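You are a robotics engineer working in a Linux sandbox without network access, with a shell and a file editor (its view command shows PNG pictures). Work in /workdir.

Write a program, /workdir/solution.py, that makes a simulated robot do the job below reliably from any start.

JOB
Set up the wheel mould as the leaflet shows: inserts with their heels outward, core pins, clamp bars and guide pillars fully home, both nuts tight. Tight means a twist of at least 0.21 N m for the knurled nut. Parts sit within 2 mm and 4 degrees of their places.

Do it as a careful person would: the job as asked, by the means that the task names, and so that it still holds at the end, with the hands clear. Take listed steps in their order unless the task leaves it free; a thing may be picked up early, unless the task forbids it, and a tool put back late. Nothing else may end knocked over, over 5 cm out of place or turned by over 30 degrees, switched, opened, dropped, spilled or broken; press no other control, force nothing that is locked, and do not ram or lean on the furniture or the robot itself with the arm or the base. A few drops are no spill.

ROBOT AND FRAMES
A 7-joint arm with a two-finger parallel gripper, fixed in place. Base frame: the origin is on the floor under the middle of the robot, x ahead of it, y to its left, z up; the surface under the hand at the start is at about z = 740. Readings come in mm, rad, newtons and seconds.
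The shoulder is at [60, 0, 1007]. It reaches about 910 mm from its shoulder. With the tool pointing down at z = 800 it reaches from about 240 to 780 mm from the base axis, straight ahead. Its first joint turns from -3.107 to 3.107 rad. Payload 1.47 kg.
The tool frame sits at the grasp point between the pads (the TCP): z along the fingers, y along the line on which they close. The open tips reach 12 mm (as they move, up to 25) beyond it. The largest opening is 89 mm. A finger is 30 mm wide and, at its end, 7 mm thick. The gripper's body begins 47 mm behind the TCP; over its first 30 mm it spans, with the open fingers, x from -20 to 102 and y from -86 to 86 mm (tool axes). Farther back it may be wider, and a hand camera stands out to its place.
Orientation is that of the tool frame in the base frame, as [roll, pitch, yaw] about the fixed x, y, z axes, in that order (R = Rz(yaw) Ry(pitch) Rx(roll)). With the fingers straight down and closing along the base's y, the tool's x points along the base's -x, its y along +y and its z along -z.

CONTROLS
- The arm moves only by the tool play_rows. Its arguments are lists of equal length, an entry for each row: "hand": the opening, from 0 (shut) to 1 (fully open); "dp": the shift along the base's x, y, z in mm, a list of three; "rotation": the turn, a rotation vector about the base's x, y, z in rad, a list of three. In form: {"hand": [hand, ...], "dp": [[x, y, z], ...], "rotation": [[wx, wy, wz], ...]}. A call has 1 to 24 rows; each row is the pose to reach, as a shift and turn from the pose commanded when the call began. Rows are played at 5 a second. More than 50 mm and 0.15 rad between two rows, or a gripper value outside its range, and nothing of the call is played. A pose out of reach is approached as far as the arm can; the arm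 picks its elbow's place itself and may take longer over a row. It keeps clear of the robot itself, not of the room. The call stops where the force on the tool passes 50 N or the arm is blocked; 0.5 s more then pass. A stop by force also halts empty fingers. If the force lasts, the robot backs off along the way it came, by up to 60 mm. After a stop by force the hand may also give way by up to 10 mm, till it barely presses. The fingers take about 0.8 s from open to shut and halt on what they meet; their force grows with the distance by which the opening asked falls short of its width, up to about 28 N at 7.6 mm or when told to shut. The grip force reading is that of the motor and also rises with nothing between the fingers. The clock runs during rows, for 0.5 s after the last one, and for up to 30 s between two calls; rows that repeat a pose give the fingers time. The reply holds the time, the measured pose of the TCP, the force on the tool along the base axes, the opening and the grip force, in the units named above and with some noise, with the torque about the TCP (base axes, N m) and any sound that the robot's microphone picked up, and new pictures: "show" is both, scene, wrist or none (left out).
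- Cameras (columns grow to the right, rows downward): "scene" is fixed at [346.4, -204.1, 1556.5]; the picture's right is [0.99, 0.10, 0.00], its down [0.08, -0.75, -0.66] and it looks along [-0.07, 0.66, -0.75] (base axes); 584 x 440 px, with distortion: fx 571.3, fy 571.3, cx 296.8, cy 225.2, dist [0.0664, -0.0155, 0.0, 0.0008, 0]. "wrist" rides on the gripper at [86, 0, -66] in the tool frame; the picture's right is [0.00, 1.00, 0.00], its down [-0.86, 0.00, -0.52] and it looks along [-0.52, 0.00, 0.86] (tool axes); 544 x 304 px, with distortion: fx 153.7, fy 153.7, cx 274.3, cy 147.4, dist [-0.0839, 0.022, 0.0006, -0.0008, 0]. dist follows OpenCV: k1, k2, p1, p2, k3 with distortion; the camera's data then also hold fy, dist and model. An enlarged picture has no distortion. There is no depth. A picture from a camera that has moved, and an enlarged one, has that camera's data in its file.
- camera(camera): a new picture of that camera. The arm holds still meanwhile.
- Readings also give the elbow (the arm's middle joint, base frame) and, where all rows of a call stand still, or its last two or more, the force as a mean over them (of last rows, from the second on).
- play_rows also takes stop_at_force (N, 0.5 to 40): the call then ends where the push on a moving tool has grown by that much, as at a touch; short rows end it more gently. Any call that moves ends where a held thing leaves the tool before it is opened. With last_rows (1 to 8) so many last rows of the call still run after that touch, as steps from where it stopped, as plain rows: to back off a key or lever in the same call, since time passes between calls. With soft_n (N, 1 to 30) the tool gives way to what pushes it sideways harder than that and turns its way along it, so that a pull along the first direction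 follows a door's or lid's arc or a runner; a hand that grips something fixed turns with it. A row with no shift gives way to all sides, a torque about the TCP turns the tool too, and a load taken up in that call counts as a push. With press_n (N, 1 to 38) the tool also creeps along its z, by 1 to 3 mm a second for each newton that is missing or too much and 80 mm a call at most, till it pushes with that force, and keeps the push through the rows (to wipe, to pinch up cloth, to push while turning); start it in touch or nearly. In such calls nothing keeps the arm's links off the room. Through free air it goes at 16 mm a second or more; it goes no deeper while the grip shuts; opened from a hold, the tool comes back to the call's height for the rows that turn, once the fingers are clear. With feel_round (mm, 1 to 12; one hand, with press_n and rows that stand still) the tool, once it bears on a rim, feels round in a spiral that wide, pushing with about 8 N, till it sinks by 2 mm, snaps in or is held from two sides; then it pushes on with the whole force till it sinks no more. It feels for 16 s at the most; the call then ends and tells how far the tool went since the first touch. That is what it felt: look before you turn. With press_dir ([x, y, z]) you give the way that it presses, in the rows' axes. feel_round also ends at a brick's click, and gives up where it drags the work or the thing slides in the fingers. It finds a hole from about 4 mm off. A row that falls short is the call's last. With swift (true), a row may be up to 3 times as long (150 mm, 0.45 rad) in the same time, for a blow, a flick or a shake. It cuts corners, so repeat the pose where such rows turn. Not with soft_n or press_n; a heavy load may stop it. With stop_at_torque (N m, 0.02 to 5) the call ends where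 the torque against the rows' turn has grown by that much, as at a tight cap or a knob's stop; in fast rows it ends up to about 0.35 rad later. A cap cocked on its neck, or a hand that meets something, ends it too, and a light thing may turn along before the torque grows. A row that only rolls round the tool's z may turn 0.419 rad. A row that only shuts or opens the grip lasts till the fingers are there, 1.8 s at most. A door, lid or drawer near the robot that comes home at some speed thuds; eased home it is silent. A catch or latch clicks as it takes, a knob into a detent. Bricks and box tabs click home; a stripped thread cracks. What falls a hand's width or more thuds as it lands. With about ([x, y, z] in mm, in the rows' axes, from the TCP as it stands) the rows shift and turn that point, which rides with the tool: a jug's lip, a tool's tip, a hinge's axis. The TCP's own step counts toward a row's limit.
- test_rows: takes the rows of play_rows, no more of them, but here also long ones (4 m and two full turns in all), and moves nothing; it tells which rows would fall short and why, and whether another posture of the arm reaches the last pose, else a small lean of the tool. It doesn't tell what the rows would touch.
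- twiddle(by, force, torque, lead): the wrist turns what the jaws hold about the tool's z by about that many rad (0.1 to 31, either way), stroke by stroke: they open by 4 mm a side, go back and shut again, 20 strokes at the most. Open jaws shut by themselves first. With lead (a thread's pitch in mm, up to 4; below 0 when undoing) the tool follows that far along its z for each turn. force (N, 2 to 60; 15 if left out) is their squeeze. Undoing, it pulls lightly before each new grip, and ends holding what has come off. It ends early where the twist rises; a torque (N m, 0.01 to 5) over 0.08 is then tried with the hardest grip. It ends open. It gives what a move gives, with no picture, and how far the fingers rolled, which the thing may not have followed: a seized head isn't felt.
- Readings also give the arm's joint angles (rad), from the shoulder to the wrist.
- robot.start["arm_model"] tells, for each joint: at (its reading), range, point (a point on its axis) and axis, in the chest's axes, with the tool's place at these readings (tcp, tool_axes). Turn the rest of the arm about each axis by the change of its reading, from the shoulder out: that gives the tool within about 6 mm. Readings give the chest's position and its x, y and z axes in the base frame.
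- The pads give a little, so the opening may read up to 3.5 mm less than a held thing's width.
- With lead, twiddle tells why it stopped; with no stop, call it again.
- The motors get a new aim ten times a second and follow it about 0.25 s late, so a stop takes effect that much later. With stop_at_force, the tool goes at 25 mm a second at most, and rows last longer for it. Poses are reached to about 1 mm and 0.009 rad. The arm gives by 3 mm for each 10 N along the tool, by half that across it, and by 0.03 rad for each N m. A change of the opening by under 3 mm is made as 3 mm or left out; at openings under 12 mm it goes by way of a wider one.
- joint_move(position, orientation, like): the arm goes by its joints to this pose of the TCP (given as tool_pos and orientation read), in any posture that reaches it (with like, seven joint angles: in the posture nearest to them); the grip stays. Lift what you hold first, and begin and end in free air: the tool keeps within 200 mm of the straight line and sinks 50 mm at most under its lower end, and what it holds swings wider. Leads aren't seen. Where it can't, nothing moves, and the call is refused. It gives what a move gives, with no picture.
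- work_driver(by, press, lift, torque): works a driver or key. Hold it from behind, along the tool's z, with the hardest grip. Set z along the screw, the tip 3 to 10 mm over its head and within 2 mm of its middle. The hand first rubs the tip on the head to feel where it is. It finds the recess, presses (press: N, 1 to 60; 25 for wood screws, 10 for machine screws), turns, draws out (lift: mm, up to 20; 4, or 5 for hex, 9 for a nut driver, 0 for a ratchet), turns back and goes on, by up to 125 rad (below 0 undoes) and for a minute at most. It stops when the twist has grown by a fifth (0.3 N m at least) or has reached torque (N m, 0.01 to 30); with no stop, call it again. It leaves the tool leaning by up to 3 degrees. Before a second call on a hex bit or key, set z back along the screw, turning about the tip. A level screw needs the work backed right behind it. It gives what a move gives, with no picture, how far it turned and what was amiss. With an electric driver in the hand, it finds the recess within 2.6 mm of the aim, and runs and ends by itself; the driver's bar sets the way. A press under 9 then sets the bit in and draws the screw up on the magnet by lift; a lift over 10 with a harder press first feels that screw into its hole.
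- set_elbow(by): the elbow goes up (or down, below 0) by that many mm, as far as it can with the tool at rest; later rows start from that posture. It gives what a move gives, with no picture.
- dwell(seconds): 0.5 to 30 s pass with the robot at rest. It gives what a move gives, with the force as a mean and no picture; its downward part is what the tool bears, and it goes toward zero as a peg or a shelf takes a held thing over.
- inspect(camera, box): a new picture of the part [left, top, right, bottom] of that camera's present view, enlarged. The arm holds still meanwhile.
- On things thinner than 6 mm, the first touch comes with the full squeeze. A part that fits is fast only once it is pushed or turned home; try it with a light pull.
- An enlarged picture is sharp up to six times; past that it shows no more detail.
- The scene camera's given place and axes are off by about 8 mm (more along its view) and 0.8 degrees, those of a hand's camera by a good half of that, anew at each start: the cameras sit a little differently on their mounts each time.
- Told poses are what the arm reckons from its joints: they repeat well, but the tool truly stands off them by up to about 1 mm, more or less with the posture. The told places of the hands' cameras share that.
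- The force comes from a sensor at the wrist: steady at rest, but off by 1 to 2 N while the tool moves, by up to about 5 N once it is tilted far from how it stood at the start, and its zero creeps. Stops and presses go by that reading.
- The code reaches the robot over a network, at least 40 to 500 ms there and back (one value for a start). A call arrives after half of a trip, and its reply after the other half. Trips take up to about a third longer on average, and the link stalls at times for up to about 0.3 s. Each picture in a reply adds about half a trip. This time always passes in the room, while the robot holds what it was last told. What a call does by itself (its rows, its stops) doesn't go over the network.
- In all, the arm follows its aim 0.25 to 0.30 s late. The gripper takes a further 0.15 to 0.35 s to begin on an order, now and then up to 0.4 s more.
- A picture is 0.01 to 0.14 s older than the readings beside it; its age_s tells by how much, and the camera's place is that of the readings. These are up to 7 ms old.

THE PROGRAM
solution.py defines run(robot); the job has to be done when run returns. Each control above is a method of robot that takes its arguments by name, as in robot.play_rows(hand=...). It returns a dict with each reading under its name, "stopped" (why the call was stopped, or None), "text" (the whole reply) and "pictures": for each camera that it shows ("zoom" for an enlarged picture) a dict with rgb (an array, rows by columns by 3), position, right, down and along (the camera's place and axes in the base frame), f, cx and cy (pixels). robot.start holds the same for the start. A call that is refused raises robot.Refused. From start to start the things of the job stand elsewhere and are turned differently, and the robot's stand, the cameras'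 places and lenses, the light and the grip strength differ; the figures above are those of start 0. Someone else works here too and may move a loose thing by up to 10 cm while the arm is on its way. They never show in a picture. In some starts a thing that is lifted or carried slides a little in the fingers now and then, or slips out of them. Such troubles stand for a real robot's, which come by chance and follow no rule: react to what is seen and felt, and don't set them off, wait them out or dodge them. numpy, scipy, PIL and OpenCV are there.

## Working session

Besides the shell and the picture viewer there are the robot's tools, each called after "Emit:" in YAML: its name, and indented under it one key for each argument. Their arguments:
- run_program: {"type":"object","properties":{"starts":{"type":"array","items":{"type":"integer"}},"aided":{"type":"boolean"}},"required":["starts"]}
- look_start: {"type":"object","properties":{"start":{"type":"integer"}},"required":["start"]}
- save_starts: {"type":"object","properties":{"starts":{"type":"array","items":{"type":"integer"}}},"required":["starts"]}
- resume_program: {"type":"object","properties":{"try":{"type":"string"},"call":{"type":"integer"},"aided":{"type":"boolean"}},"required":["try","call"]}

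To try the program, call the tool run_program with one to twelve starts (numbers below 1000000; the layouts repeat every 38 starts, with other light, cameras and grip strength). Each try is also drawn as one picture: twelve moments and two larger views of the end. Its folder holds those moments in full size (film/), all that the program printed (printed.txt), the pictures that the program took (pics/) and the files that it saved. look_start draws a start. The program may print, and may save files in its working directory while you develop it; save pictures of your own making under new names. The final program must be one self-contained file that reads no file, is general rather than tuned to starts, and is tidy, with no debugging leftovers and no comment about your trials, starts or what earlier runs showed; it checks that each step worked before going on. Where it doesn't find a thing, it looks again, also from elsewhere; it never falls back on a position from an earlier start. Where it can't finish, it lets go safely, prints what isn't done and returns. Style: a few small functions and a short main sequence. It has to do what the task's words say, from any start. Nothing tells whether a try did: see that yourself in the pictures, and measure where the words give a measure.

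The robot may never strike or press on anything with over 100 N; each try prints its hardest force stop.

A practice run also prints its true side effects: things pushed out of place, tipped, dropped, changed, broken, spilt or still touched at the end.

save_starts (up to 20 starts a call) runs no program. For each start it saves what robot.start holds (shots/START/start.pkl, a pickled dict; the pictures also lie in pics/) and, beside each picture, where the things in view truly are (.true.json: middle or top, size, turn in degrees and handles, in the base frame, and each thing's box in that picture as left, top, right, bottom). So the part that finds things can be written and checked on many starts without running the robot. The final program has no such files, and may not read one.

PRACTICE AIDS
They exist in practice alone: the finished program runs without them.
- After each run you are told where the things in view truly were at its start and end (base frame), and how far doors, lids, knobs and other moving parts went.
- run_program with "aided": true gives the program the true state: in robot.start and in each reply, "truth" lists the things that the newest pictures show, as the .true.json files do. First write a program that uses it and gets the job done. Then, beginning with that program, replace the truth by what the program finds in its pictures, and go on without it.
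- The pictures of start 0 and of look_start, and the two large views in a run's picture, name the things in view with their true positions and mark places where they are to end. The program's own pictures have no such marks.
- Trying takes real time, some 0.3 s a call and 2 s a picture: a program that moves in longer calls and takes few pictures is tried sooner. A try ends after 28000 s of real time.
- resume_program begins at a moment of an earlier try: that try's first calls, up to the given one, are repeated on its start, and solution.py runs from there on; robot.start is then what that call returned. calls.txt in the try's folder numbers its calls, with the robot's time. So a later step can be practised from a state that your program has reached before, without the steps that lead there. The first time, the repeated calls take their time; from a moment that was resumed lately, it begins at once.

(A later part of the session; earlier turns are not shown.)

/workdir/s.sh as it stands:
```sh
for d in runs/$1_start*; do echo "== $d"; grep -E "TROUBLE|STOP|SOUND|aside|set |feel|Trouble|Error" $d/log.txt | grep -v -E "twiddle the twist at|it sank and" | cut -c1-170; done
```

Emit:
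run_program:
  starts: [6,7,9,10,11,12,13,14,15,16,17,18]

```text
start 6: the program ran to its end; ended at 988 s after 414 calls; force stops 0; side effects: none; picture: runs/013_start6/film.png
truly, at the start (base frame, mm): cavity insert middle [218.0, 557.0, 753.0], turned 127.0 degrees; core pin middle [553.0, 340.0, 755.0], turned -122.0 degrees; cavity insert middle [30.0, 464.0, 753.0], turned 121.0 degrees; core pin middle [430.0, 118.0, 755.0], turned -174.0 degrees; cavity insert middle [318.0, 549.0, 753.0], turned -53.0 degrees; core pin middle [589.0, 170.0, 755.0], turned 143.0 degrees; cavity insert middle [94.0, 387.0, 753.0], turned 170.0 degrees; core pin middle [586.0, 386.0, 755.0], turned -151.0 degrees; clamp bar middle [405.0, 247.0, 746.0], turned 131.0 degrees; guide pillar middle [203.0, 356.0, 775.0], turned -17.0 degrees; clamp bar middle [309.0, 185.0, 746.0], turned -1.0 degrees; guide pillar middle [204.0, 453.0, 775.0], turned -54.0 degrees; knurled nut middle [225.0, 260.0, 747.0], turned -102.0 degrees; knurled nut middle [492.0, 174.0, 747.0], turned 79.0 degrees; core pin holder middle [527.0, 265.0, 750.0], turned -45.0 degrees
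truly, at the end (base frame, mm): cavity insert middle [352.0, 422.0, 767.0], turned 135.0 degrees; core pin middle [390.0, 383.0, 775.0], turned -47.0 degrees; cavity insert middle [314.0, 383.0, 767.0], turned 135.0 degrees; core pin middle [316.0, 381.0, 775.0], turned 171.0 degrees; cavity insert middle [355.0, 343.0, 767.0], turned -45.0 degrees; core pin middle [355.0, 420.0, 775.0], turned 128.0 degrees; cavity insert middle [393.0, 381.0, 767.0], turned -45.0 degrees; core pin middle [353.0, 345.0, 775.0], turned -76.0 degrees; clamp bar middle [313.0, 422.0, 774.0], turned 135.0 degrees; guide pillar middle [444.0, 353.0, 779.0], turned -1.0 degrees; clamp bar middle [394.0, 341.0, 774.0], turned -45.0 degrees; guide pillar middle [262.0, 411.0, 779.0], turned -10.0 degrees; knurled nut middle [396.0, 340.0, 787.0], turned -81.0 degrees; knurled nut middle [311.0, 424.0, 787.0], turned 47.0 degrees; mould bolster middle [359.0, 387.0, 767.0], turned -45.0 degrees; core pin holder middle [527.0, 265.0, 750.0], turned -45.0 degrees
real 733 calls 415

start 7: the program ran to its end; ended at 1080 s after 444 calls; force stops 0; side effects: none; picture: runs/013_start7/film.png
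truly, at the start (base frame, mm): cavity insert middle [374.0, 556.0, 753.0], turned 56.0 degrees; core pin middle [568.0, 130.0, 755.0], turned 127.0 degrees; cavity insert middle [298.0, 437.0, 753.0], turned -154.0 degrees; core pin middle [673.0, 222.0, 755.0], turned 99.0 degrees; cavity insert middle [389.0, 385.0, 753.0], turned -138.0 degrees; core pin middle [767.0, 101.0, 755.0], turned -140.0 degrees; cavity insert middle [232.0, 373.0, 753.0], turned 56.0 degrees; core pin middle [696.0, 60.0, 755.0], turned -106.0 degrees; clamp bar middle [286.0, 262.0, 746.0], turned 28.0 degrees; guide pillar middle [360.0, 177.0, 775.0], turned -77.0 degrees; clamp bar middle [529.0, 85.0, 746.0], turned 17.0 degrees; guide pillar middle [298.0, 329.0, 775.0], turned -35.0 degrees; knurled nut middle [470.0, 143.0, 747.0], turned 34.0 degrees; knurled nut middle [399.0, 250.0, 747.0], turned 96.0 degrees
truly, at the end (base frame, mm): cavity insert middle [532.0, 237.0, 767.0], turned -45.0 degrees; core pin middle [493.0, 275.0, 775.0], turned -158.0 degrees; cavity insert middle [529.0, 315.0, 767.0], turned 135.0 degrees; core pin middle [531.0, 314.0, 775.0], turned 146.0 degrees; cavity insert middle [491.0, 277.0, 767.0], turned 135.0 degrees; core pin middle [568.0, 276.0, 775.0], turned 176.0 degrees; cavity insert middle [570.0, 274.0, 767.0], turned -45.0 degrees; core pin middle [530.0, 239.0, 775.0], turned -29.0 degrees; clamp bar middle [571.0, 235.0, 774.0], turned -45.0 degrees; guide pillar middle [439.0, 305.0, 779.0], turned -122.0 degrees; clamp bar middle [490.0, 316.0, 774.0], turned 135.0 degrees; guide pillar middle [622.0, 247.0, 779.0], turned -20.0 degrees; knurled nut middle [573.0, 233.0, 787.0], turned -37.0 degrees; knurled nut middle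 [488.0, 318.0, 787.0], turned 27.0 degrees; mould bolster middle [536.0, 281.0, 767.0], turned -45.0 degrees; core pin holder middle [704.0, 159.0, 750.0], turned -45.0 degrees
real 777 calls 445

start 9: the program ran to its end; ended at 1111 s after 432 calls; force stops 0; side effects: none; picture: runs/013_start9/film.png
truly, at the start (base frame, mm): cavity insert middle [148.0, 707.0, 753.0], turned -55.0 degrees; core pin middle [430.0, 221.0, 755.0], turned -164.0 degrees; cavity insert middle [-16.0, 485.0, 753.0], turned 118.0 degrees; core pin middle [408.0, 377.0, 755.0], turned -28.0 degrees; cavity insert middle [47.0, 606.0, 753.0], turned 0.0 degrees; core pin middle [332.0, 563.0, 755.0], turned 114.0 degrees; cavity insert middle [211.0, 627.0, 753.0], turned 169.0 degrees; core pin middle [170.0, 397.0, 755.0], turned 108.0 degrees; clamp bar middle [132.0, 335.0, 746.0], turned -128.0 degrees; guide pillar middle [32.0, 444.0, 775.0], turned -68.0 degrees; clamp bar middle [293.0, 200.0, 746.0], turned 100.0 degrees; guide pillar middle [91.0, 535.0, 775.0], turned -46.0 degrees; knurled nut middle [340.0, 288.0, 747.0], turned 33.0 degrees; knurled nut middle [384.0, 262.0, 747.0], turned 53.0 degrees; core pin holder middle [456.0, 336.0, 750.0], turned -45.0 degrees; mould bolster middle [288.0, 458.0, 767.0], turned -45.0 degrees
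truly, at the end (base frame, mm): cavity insert middle [282.0, 492.0, 767.0], turned 135.0 degrees; core pin middle [246.0, 452.0, 775.0], turned -179.0 degrees; cavity insert middle [244.0, 454.0, 767.0], turned 135.0 degrees; core pin middle [321.0, 453.0, 775.0], turned -73.0 degrees; cavity insert middle [323.0, 451.0, 767.0], turned -45.0 degrees; core pin middle [284.0, 490.0, 775.0], turned 39.0 degrees; cavity insert middle [284.0, 413.0, 767.0], turned -45.0 degrees; core pin middle [282.0, 415.0, 775.0], turned 153.0 degrees; clamp bar middle [323.0, 412.0, 774.0], turned -45.0 degrees; guide pillar middle [374.0, 424.0, 779.0], turned -53.0 degrees; clamp bar middle [242.0, 493.0, 774.0], turned 135.0 degrees; guide pillar middle [191.0, 482.0, 779.0], turned -120.0 degrees; knurled nut middle [325.0, 410.0, 787.0], turned -35.0 degrees; knurled nut middle [240.0, 495.0, 787.0], turned 44.0 degrees; mould bolster middle [288.0, 458.0, 767.0], turned -45.0 degrees; core pin holder middle [456.0, 336.0, 750.0], turned -45.0 degrees
real 774 calls 433

start 10: the program ran to its end; ended at 996 s after 433 calls; force stops 0; side effects: none; picture: runs/013_start10/film.png
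truly, at the start (base frame, mm): cavity insert middle [420.0, 238.0, 753.0], turned 104.0 degrees; core pin middle [726.0, 184.0, 755.0], turned 153.0 degrees; cavity insert middle [439.0, 111.0, 753.0], turned -54.0 degrees; core pin middle [677.0, 44.0, 755.0], turned 120.0 degrees; cavity insert middle [744.0, 74.0, 753.0], turned -85.0 degrees; core pin middle [728.0, -8.0, 755.0], turned 61.0 degrees; cavity insert middle [537.0, 476.0, 753.0], turned 61.0 degrees; core pin middle [554.0, -29.0, 755.0], turned 67.0 degrees; clamp bar middle [520.0, 221.0, 746.0], turned 7.0 degrees; guide pillar middle [598.0, 395.0, 775.0], turned -122.0 degrees; clamp bar middle [461.0, 33.0, 746.0], turned 65.0 degrees; guide pillar middle [426.0, 385.0, 775.0], turned -85.0 degrees; knurled nut middle [751.0, 232.0, 747.0], turned 17.0 degrees; knurled nut middle [530.0, -102.0, 747.0], turned -127.0 degrees; mould bolster middle [628.0, 170.0, 767.0], turned -90.0 degrees
truly, at the end (base frame, mm): cavity insert middle [647.0, 199.0, 767.0], turned 90.0 degrees; core pin middle [647.0, 196.0, 775.0], turned -146.0 degrees; cavity insert middle [647.0, 141.0, 767.0], turned -90.0 degrees; core pin middle [593.0, 144.0, 775.0], turned -90.0 degrees; cavity insert middle [593.0, 141.0, 767.0], turned -90.0 degrees; core pin middle [647.0, 144.0, 775.0], turned 165.0 degrees; cavity insert middle [593.0, 199.0, 767.0], turned 90.0 degrees; core pin middle [593.0, 196.0, 775.0], turned 36.0 degrees; clamp bar middle [620.0, 113.0, 774.0], turned -90.0 degrees; guide pillar middle [576.0, 255.0, 779.0], turned 177.0 degrees; clamp bar middle [620.0, 228.0, 774.0], turned 90.0 degrees; guide pillar middle [664.0, 85.0, 779.0], turned -176.0 degrees; knurled nut middle [620.0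, 230.0, 787.0], turned -68.0 degrees; knurled nut middle [620.0, 110.0, 787.0], turned 180.0 degrees; mould bolster middle [628.0, 170.0, 767.0], turned -90.0 degrees; mould leaflet middle [905.0, 214.0, 873.0], turned -94.0 degrees
real 748 calls 434

start 11: the program ran to its end; ended at 952 s after 439 calls; force stops 0; side effects: none; picture: runs/013_start11/film.png
truly, at the start (base frame, mm): cavity insert middle [406.0, 180.0, 753.0], turned -127.0 degrees; core pin middle [481.0, -124.0, 755.0], turned 135.0 degrees; cavity insert middle [555.0, 461.0, 753.0], turned -26.0 degrees; core pin middle [623.0, 144.0, 755.0], turned -79.0 degrees; cavity insert middle [449.0, 393.0, 753.0], turned 87.0 degrees; core pin middle [627.0, 65.0, 755.0], turned -105.0 degrees; cavity insert middle [342.0, 414.0, 753.0], turned 114.0 degrees; core pin middle [539.0, 34.0, 755.0], turned 84.0 degrees; clamp bar middle [353.0, 321.0, 746.0], turned 176.0 degrees; guide pillar middle [478.0, 307.0, 775.0], turned -65.0 degrees; clamp bar middle [340.0, 52.0, 746.0], turned -163.0 degrees; guide pillar middle [457.0, 465.0, 775.0], turned -115.0 degrees; knurled nut middle [487.0, -79.0, 747.0], turned 98.0 degrees; knurled nut middle [424.0, 61.0, 747.0], turned -34.0 degrees; mould bolster middle [528.0, 170.0, 767.0], turned -90.0 degrees; shipping label middle [575.0, 655.0, 815.0], turned -90.0 degrees
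truly, at the end (base frame, mm): cavity insert middle [493.0, 141.0, 767.0], turned -90.0 degrees; core pin middle [547.0, 144.0, 775.0], turned -135.0 degrees; cavity insert middle [547.0, 141.0, 767.0], turned -90.0 degrees; core pin middle [493.0, 144.0, 775.0], turned -20.0 degrees; cavity insert middle [493.0, 199.0, 767.0], turned 90.0 degrees; core pin middle [547.0, 195.0, 775.0], turned -166.0 degrees; cavity insert middle [547.0, 199.0, 767.0], turned 90.0 degrees; core pin middle [493.0, 196.0, 775.0], turned 54.0 degrees; clamp bar middle [520.0, 228.0, 774.0], turned 89.0 degrees; guide pillar middle [476.0, 255.0, 779.0], turned -5.0 degrees; clamp bar middle [520.0, 112.0, 774.0], turned -90.0 degrees; guide pillar middle [564.0, 85.0, 779.0], turned 155.0 degrees; knurled nut middle [520.0, 110.0, 787.0], turned 41.0 degrees; knurled nut middle [520.0, 230.0, 787.0], turned 2.0 degrees; mould bolster middle [527.0, 170.0, 767.0], turned -90.0 degrees; core pin holder middle [560.0, -35.0, 750.0], turned -90.0 degrees
real 760 calls 440

start 12: the program ran to its end; ended at 459 s after 305 calls; force stops 0; side effects: md bar0 is still touched; picture: runs/013_start12/film.png
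truly, at the start (base frame, mm): cavity insert middle [77.0, 597.0, 753.0], turned 12.0 degrees; core pin middle [470.0, 250.0, 755.0], turned 30.0 degrees; cavity insert middle [174.0, 692.0, 753.0], turned 62.0 degrees; core pin middle [432.0, 418.0, 755.0], turned -120.0 degrees; cavity insert middle [157.0, 552.0, 753.0], turned -133.0 degrees; core pin middle [324.0, 296.0, 755.0], turned -161.0 degrees; cavity insert middle [128.0, 757.0, 753.0], turned 4.0 degrees; core pin middle [255.0, 298.0, 755.0], turned -158.0 degrees; clamp bar middle [185.0, 338.0, 746.0], turned 163.0 degrees; guide pillar middle [138.0, 380.0, 775.0], turned -31.0 degrees; clamp bar middle [297.0, 190.0, 746.0], turned -111.0 degrees; guide pillar middle [15.0, 576.0, 775.0], turned -41.0 degrees; knurled nut middle [390.0, 153.0, 747.0], turned -93.0 degrees; knurled nut middle [540.0, 426.0, 747.0], turned 164.0 degrees; core pin holder middle [456.0, 336.0, 750.0], turned -45.0 degrees; mould bolster middle [288.0, 458.0, 767.0], turned -45.0 degrees
truly, at the end (base frame, mm): cavity insert middle [243.0, 454.0, 767.0], turned 135.0 degrees; core pin middle [246.0, 452.0, 775.0], turned 15.0 degrees; cavity insert middle [323.0, 451.0, 767.0], turned -45.0 degrees; core pin middle [321.0, 454.0, 775.0], turned -165.0 degrees; cavity insert middle [284.0, 413.0, 767.0], turned -45.0 degrees; core pin middle [281.0, 415.0, 775.0], turned -86.0 degrees; cavity insert middle [281.0, 492.0, 767.0], turned 135.0 degrees; core pin middle [283.0, 490.0, 775.0], turned 157.0 degrees; clamp bar middle [184.0, 338.0, 746.0], turned 163.0 degrees; guide pillar middle [138.0, 380.0, 775.0], turned -31.0 degrees; clamp bar middle [323.0, 412.0, 774.0], turned -45.0 degrees; knurled nut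 middle [390.0, 153.0, 747.0], turned -93.0 degrees; knurled nut middle [540.0, 426.0, 747.0], turned 164.0 degrees; mould bolster middle [288.0, 458.0, 767.0], turned -45.0 degrees; core pin holder middle [456.0, 336.0, 750.0], turned -45.0 degrees; mould leaflet middle [427.0, 711.0, 873.0], turned -34.0 degrees
rouble("the arm fell short of its aim")
<run_path>.Trouble: the arm fell short of its aim

real 431 calls 306

start 13: the program ran to its end; ended at 1176 s after 483 calls; force stops 0; side effects: none; picture: runs/013_start13/film.png
truly, at the start (base frame, mm): cavity insert middle [430.0, 470.0, 753.0], turned 125.0 degrees; core pin middle [160.0, 595.0, 755.0], turned -59.0 degrees; cavity insert middle [131.0, 653.0, 753.0], turned -23.0 degrees; core pin middle [331.0, 341.0, 755.0], turned 154.0 degrees; cavity insert middle [-25.0, 491.0, 753.0], turned 116.0 degrees; core pin middle [290.0, 356.0, 755.0], turned 22.0 degrees; cavity insert middle [164.0, 731.0, 753.0], turned -162.0 degrees; core pin middle [397.0, 526.0, 755.0], turned -13.0 degrees; clamp bar middle [55.0, 431.0, 746.0], turned 77.0 degrees; guide pillar middle [104.0, 493.0, 775.0], turned -42.0 degrees; clamp bar middle [183.0, 357.0, 746.0], turned -149.0 degrees; guide pillar middle [5.0, 564.0, 775.0], turned -40.0 degrees; knurled nut middle [316.0, 598.0, 747.0], turned -107.0 degrees; knurled nut middle [290.0, 205.0, 747.0], turned -93.0 degrees; core pin holder middle [421.0, 371.0, 750.0], turned -45.0 degrees; mould bolster middle [253.0, 493.0, 767.0], turned -45.0 degrees
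truly, at the end (base frame, mm): cavity insert middle [208.0, 489.0, 767.0], turned 135.0 degrees; core pin middle [285.0, 489.0, 775.0], turned -14.0 degrees; cavity insert middle [249.0, 449.0, 767.0], turned -45.0 degrees; core pin middle [246.0, 451.0, 775.0], turned -139.0 degrees; cavity insert middle [246.0, 528.0, 767.0], turned 135.0 degrees; core pin middle [248.0, 526.0, 775.0], turned -83.0 degrees; cavity insert middle [287.0, 487.0, 767.0], turned -45.0 degrees; core pin middle [210.0, 487.0, 775.0], turned -86.0 degrees; clamp bar middle [288.0, 447.0, 774.0], turned -46.0 degrees; guide pillar middle [156.0, 517.0, 779.0], turned 4.0 degrees; clamp bar middle [207.0, 528.0, 774.0], turned 135.0 degrees; guide pillar middle [338.0, 459.0, 779.0], turned -25.0 degrees; knurled nut middle [205.0, 530.0, 787.0], turned -176.0 degrees; knurled nut middle [290.0, 446.0, 787.0], turned -41.0 degrees; mould bolster middle [253.0, 493.0, 767.0], turned -45.0 degrees; core pin holder middle [421.0, 371.0, 750.0], turned -45.0 degrees
real 863 calls 484

start 14: the program ran to its end; ended at 1184 s after 501 calls; force stops 0; side effects: none; picture: runs/013_start14/film.png
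truly, at the start (base frame, mm): cavity insert middle [151.0, 645.0, 753.0], turned -90.0 degrees; core pin middle [349.0, 348.0, 755.0], turned -52.0 degrees; cavity insert middle [88.0, 592.0, 753.0], turned -168.0 degrees; core pin middle [628.0, 434.0, 755.0], turned 179.0 degrees; cavity insert middle [303.0, 681.0, 753.0], turned -140.0 degrees; core pin middle [176.0, 491.0, 755.0], turned 55.0 degrees; cavity insert middle [525.0, 569.0, 753.0], turned -31.0 degrees; core pin middle [310.0, 327.0, 755.0], turned 78.0 degrees; clamp bar middle [249.0, 659.0, 746.0], turned -131.0 degrees; guide pillar middle [218.0, 549.0, 775.0], turned -68.0 degrees; clamp bar middle [430.0, 269.0, 746.0], turned 50.0 degrees; guide pillar middle [177.0, 572.0, 775.0], turned -47.0 degrees; knurled nut middle [280.0, 447.0, 747.0], turned 132.0 degrees; knurled nut middle [511.0, 279.0, 747.0], turned -144.0 degrees
truly, at the end (base frame, mm): cavity insert middle [390.0, 449.0, 767.0], turned -45.0 degrees; core pin middle [352.0, 487.0, 775.0], turned -97.0 degrees; cavity insert middle [429.0, 487.0, 767.0], turned -45.0 degrees; core pin middle [426.0, 489.0, 775.0], turned -106.0 degrees; cavity insert middle [388.0, 528.0, 767.0], turned 135.0 degrees; core pin middle [390.0, 525.0, 775.0], turned -19.0 degrees; cavity insert middle [349.0, 490.0, 767.0], turned 135.0 degrees; core pin middle [388.0, 451.0, 775.0], turned 33.0 degrees; clamp bar middle [348.0, 528.0, 774.0], turned 135.0 degrees; guide pillar middle [298.0, 517.0, 779.0], turned -22.0 degrees; clamp bar middle [429.0, 447.0, 774.0], turned -45.0 degrees; guide pillar middle [480.0, 459.0, 779.0], turned -122.0 degrees; knurled nut middle [346.0, 530.0, 787.0], turned 62.0 degrees; knurled nut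 middle [431.0, 446.0, 787.0], turned -95.0 degrees; mould bolster middle [394.0, 493.0, 767.0], turned -45.0 degrees; core pin holder middle [562.0, 371.0, 750.0], turned -45.0 degrees
real 832 calls 502

start 15: the program ran to its end; ended at 917 s after 445 calls; force stops 0; side effects: none; picture: runs/013_start15/film.png
truly, at the start (base frame, mm): cavity insert middle [53.0, 480.0, 753.0], turned -124.0 degrees; core pin middle [245.0, 325.0, 755.0], turned -84.0 degrees; cavity insert middle [135.0, 641.0, 753.0], turned 39.0 degrees; core pin middle [259.0, 386.0, 755.0], turned -125.0 degrees; cavity insert middle [262.0, 579.0, 753.0], turned -106.0 degrees; core pin middle [302.0, 325.0, 755.0], turned -173.0 degrees; cavity insert middle [204.0, 664.0, 753.0], turned -20.0 degrees; core pin middle [505.0, 425.0, 755.0], turned 57.0 degrees; clamp bar middle [414.0, 242.0, 746.0], turned 130.0 degrees; guide pillar middle [242.0, 435.0, 775.0], turned -31.0 degrees; clamp bar middle [379.0, 146.0, 746.0], turned -130.0 degrees; guide pillar middle [131.0, 491.0, 775.0], turned -9.0 degrees; knurled nut middle [356.0, 276.0, 747.0], turned 63.0 degrees; knurled nut middle [628.0, 364.0, 747.0], turned -27.0 degrees; mould bolster middle [359.0, 458.0, 767.0], turned -45.0 degrees
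truly, at the end (base frame, mm): cavity insert middle [393.0, 451.0, 767.0], turned -45.0 degrees; core pin middle [390.0, 454.0, 775.0], turned -39.0 degrees; cavity insert middle [314.0, 454.0, 767.0], turned 135.0 degrees; core pin middle [355.0, 490.0, 775.0], turned 160.0 degrees; cavity insert middle [355.0, 413.0, 767.0], turned -45.0 degrees; core pin middle [352.0, 416.0, 775.0], turned -128.0 degrees; cavity insert middle [352.0, 492.0, 767.0], turned 135.0 degrees; core pin middle [316.0, 452.0, 775.0], turned 72.0 degrees; clamp bar middle [313.0, 493.0, 774.0], turned 135.0 degrees; guide pillar middle [262.0, 482.0, 779.0], turned -78.0 degrees; clamp bar middle [394.0, 412.0, 774.0], turned -45.0 degrees; guide pillar middle [444.0, 424.0, 779.0], turned -84.0 degrees; knurled nut middle [311.0, 495.0, 787.0], turned 114.0 degrees; knurled nut middle [396.0, 410.0, 787.0], turned 24.0 degrees; mould bolster middle [359.0, 458.0, 767.0], turned -45.0 degrees; mould leaflet middle [477.0, 672.0, 873.0], turned -45.0 degrees
real 727 calls 446

start 16: the program ran to its end; ended at 547 s after 280 calls; force stops 0; side effects: md bar1 is still touched; picture: runs/013_start16/film.png
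truly, at the start (base frame, mm): cavity insert middle [106.0, 447.0, 753.0], turned 100.0 degrees; core pin middle [418.0, 577.0, 755.0], turned -83.0 degrees; cavity insert middle [235.0, 365.0, 753.0], turned -161.0 degrees; core pin middle [319.0, 322.0, 755.0], turned -94.0 degrees; cavity insert middle [193.0, 587.0, 753.0], turned -179.0 degrees; core pin middle [501.0, 330.0, 755.0], turned -104.0 degrees; cavity insert middle [335.0, 632.0, 753.0], turned 110.0 degrees; core pin middle [445.0, 159.0, 755.0], turned 98.0 degrees; clamp bar middle [72.0, 532.0, 746.0], turned -51.0 degrees; guide pillar middle [224.0, 517.0, 775.0], turned -44.0 degrees; clamp bar middle [531.0, 177.0, 746.0], turned 103.0 degrees; guide pillar middle [175.0, 401.0, 775.0], turned -6.0 degrees; knurled nut middle [295.0, 255.0, 747.0], turned 126.0 degrees; knurled nut middle [607.0, 377.0, 747.0], turned 91.0 degrees; mould bolster middle [394.0, 422.0, 767.0], turned -45.0 degrees; core pin holder middle [562.0, 301.0, 750.0], turned -45.0 degrees
truly, at the end (base frame, mm): cavity insert middle [348.0, 417.0, 767.0], turned 136.0 degrees; core pin middle [425.0, 417.0, 775.0], turned -38.0 degrees; cavity insert middle [390.0, 376.0, 767.0], turned -44.0 degrees; core pin middle [351.0, 415.0, 775.0], turned -139.0 degrees; cavity insert middle [427.0, 415.0, 767.0], turned -44.0 degrees; core pin middle [388.0, 379.0, 775.0], turned -149.0 degrees; cavity insert middle [386.0, 455.0, 767.0], turned -45.0 degrees; core pin middle [384.0, 458.0, 775.0], turned 82.0 degrees; clamp bar middle [72.0, 532.0, 746.0], turned -51.0 degrees; guide pillar middle [224.0, 517.0, 775.0], turned -44.0 degrees; clamp bar middle [346.0, 456.0, 785.0], turned 129.0 degrees; guide pillar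 middle [175.0, 401.0, 775.0], turned -6.0 degrees; knurled nut middle [295.0, 255.0, 747.0], turned 126.0 degrees; knurled nut middle [607.0, 377.0, 747.0], turned 91.0 degrees; mould bolster middle [393.0, 421.0, 767.0], turned -44.0 degrees; core pin holder middle [562.0, 301.0, 750.0], turned -45.0 degrees
se Trouble(f"the {name} does not go in")
<run_path>.Trouble: the clamp bar does not go in

real 484 calls 281

start 17: the program ran to its end; ended at 265 s after 169 calls; force stops 0; side effects: md insert3 is still touched; picture: runs/013_start17/film.png
truly, at the start (base frame, mm): cavity insert middle [19.0, 628.0, 753.0], turned -61.0 degrees; core pin middle [291.0, 722.0, 755.0], turned 61.0 degrees; cavity insert middle [206.0, 707.0, 753.0], turned 67.0 degrees; core pin middle [375.0, 397.0, 755.0], turned -35.0 degrees; cavity insert middle [97.0, 491.0, 753.0], turned -27.0 degrees; core pin middle [321.0, 435.0, 755.0], turned -121.0 degrees; cavity insert middle [160.0, 798.0, 753.0], turned 63.0 degrees; core pin middle [406.0, 382.0, 755.0], turned -126.0 degrees; clamp bar middle [159.0, 581.0, 746.0], turned 134.0 degrees; guide pillar middle [190.0, 553.0, 775.0], turned -29.0 degrees; clamp bar middle [268.0, 380.0, 746.0], turned 157.0 degrees; guide pillar middle [55.0, 703.0, 775.0], turned -34.0 degrees; knurled nut middle [535.0, 377.0, 747.0], turned -55.0 degrees; knurled nut middle [482.0, 342.0, 747.0], turned -89.0 degrees; mould bolster middle [323.0, 564.0, 767.0], turned -45.0 degrees; core pin holder middle [491.0, 442.0, 750.0], turned -45.0 degrees
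truly, at the end (base frame, mm): cavity insert middle [319.0, 519.0, 767.0], turned -45.0 degrees; core pin middle [291.0, 722.0, 755.0], turned 61.0 degrees; cavity insert middle [278.0, 560.0, 767.0], turned 135.0 degrees; core pin middle [375.0, 397.0, 755.0], turned -35.0 degrees; cavity insert middle [357.0, 557.0, 767.0], turned -45.0 degrees; core pin middle [321.0, 435.0, 755.0], turned -121.0 degrees; cavity insert middle [238.0, 514.0, 837.0], turned 99.0 degrees; core pin middle [406.0, 382.0, 755.0], turned -126.0 degrees; clamp bar middle [159.0, 581.0, 746.0], turned 134.0 degrees; guide pillar middle [190.0, 553.0, 775.0], turned -29.0 degrees; clamp bar middle [268.0, 380.0, 746.0], turned 157.0 degrees; knurled nut middle [535.0, 377.0, 747.0], turned -55.0 degrees; knurled nut middle [482.0, 342.0, 747.0], turned -89.0 degrees; mould bolster middle [323.0, 564.0, 767.0], turned -45.0 degrees; core pin holder middle [491.0, 442.0, 750.0], turned -45.0 degrees; mould leaflet middle [567.0, 713.0, 873.0], turned -27.0 degrees
rouble("the arm fell short of its aim")
<run_path>.Trouble: the arm fell short of its aim

real 338 calls 170

start 18: the program ran to its end; ended at 681 s after 416 calls; force stops 0; side effects: none; picture: runs/013_start18/film.png
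truly, at the start (base frame, mm): cavity insert middle [226.0, 763.0, 753.0], turned 52.0 degrees; core pin middle [465.0, 296.0, 755.0], turned 118.0 degrees; cavity insert middle [201.0, 560.0, 753.0], turned 17.0 degrees; core pin middle [427.0, 172.0, 755.0], turned -73.0 degrees; cavity insert middle [225.0, 391.0, 753.0], turned -89.0 degrees; core pin middle [393.0, 305.0, 755.0], turned 81.0 degrees; cavity insert middle [99.0, 464.0, 753.0], turned 19.0 degrees; core pin middle [327.0, 273.0, 755.0], turned 128.0 degrees; clamp bar middle [145.0, 636.0, 746.0], turned -50.0 degrees; guide pillar middle [162.0, 408.0, 775.0], turned -7.0 degrees; clamp bar middle [258.0, 326.0, 746.0], turned 121.0 degrees; guide pillar middle [139.0, 571.0, 775.0], turned -50.0 degrees; knurled nut middle [497.0, 221.0, 747.0], turned 66.0 degrees; knurled nut middle [438.0, 240.0, 747.0], turned 83.0 degrees; mould bolster middle [359.0, 458.0, 767.0], turned -45.0 degrees
truly, at the end (base frame, mm): cavity insert middle [393.0, 452.0, 767.0], turned -45.0 degrees; core pin middle [352.0, 416.0, 775.0], turned -167.0 degrees; cavity insert middle [314.0, 454.0, 767.0], turned 135.0 degrees; core pin middle [391.0, 454.0, 775.0], turned 2.0 degrees; cavity insert middle [354.0, 413.0, 767.0], turned -45.0 degrees; core pin middle [316.0, 452.0, 775.0], turned 66.0 degrees; cavity insert middle [352.0, 492.0, 767.0], turned 135.0 degrees; core pin middle [354.0, 490.0, 775.0], turned 83.0 degrees; clamp bar middle [394.0, 412.0, 774.0], turned -46.0 degrees; guide pillar middle [162.0, 408.0, 775.0], turned -7.0 degrees; clamp bar middle [313.0, 494.0, 774.0], turned 135.0 degrees; guide pillar middle [139.0, 571.0, 775.0], turned -50.0 degrees; knurled nut middle [497.0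, 221.0, 747.0], turned 66.0 degrees; knurled nut middle [438.0, 240.0, 747.0], turned 83.0 degrees; red tape gun middle [-90.0, 737.0, 769.0], turned -25.0 degrees; shipping label middle [49.0, 834.0, 815.0], turned -45.0 degrees
e Trouble(f"no {kind.name} is to be seen")
<run_path>.Trouble: no clamp bar is to be seen

real 608 calls 417
```

```bash
cd /workdir; sh s.sh 013 | grep -v -E "aside|set True"; grep -c SEATED runs/013*/log.txt | tr '\n' ' '
```

```text
== runs/013_start10
== runs/013_start11
[44] TROUBLE the insert is not where it was 42.9
== runs/013_start12
[62] feel  [-0.44  0.4  -0.37] [1.7, -3.7, 5.7]
[305] TROUBLE the arm fell short of its aim 25.5
    raise Trouble("the arm fell short of its aim")
<run_path>.Trouble: the arm fell short of its aim
== runs/013_start13
[43] TROUBLE the insert is not where it was 42.4
== runs/013_start14
[100] TROUBLE the insert is not where it was 42.9
== runs/013_start15
[49] STOP play_rows stopped in row 4: the held thing left the tool; the commanded pose is now the measured one
[49] TROUBLE the arm was stopped in row 4: the held thing left the tool 0.0
== runs/013_start16
[270] feel  [-1.19 -0.56  3.66] [-2.2, -1.7, 5.9]
[276] feel  [-1.13 -0.9   2.75] [-1.7, -2.5, 6.0]
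[279] feel  [-0.93  0.4   2.75] [-1.5, -2.9, 5.4]
[280] TROUBLE the clamp bar does not go in 25.6
    raise Trouble(f"the {name} does not go in")
<run_path>.Trouble: the clamp bar does not go in
== runs/013_start17
[169] TROUBLE the arm fell short of its aim 36.0
    raise Trouble("the arm fell short of its aim")
<run_path>.Trouble: the arm fell short of its aim
== runs/013_start18
[313] feel  [-0.8   0.96 -1.55] [5.8, 2.8, 3.1]
[316] TROUBLE the arm fell short of its aim 32.0
[337] TROUBLE no clamp bar is to be seen 88.5
[358] TROUBLE no clamp bar is to be seen 88.5
[384] TROUBLE no clamp bar is to be seen 88.5
[416] TROUBLE no clamp bar is to be seen 88.5
    raise Trouble(f"no {kind.name} is to be seen")
<run_path>.Trouble: no clamp bar is to be seen
== runs/013_start6
== runs/013_start7
== runs/013_start9
runs/013_start10/log.txt:14 runs/013_start11/log.txt:14 runs/013_start12/log.txt:9 runs/013_start13/log.txt:14 runs/013_start14/log.txt:14 runs/013_start15/log.txt:14 runs/013_start16/log.txt:8 runs/013_start17/log.txt:3 runs/013_start18/log.txt:9 runs/013_start6/log.txt:14 runs/013_start7/log.txt:14 runs/013_start9/log.txt:14 
```

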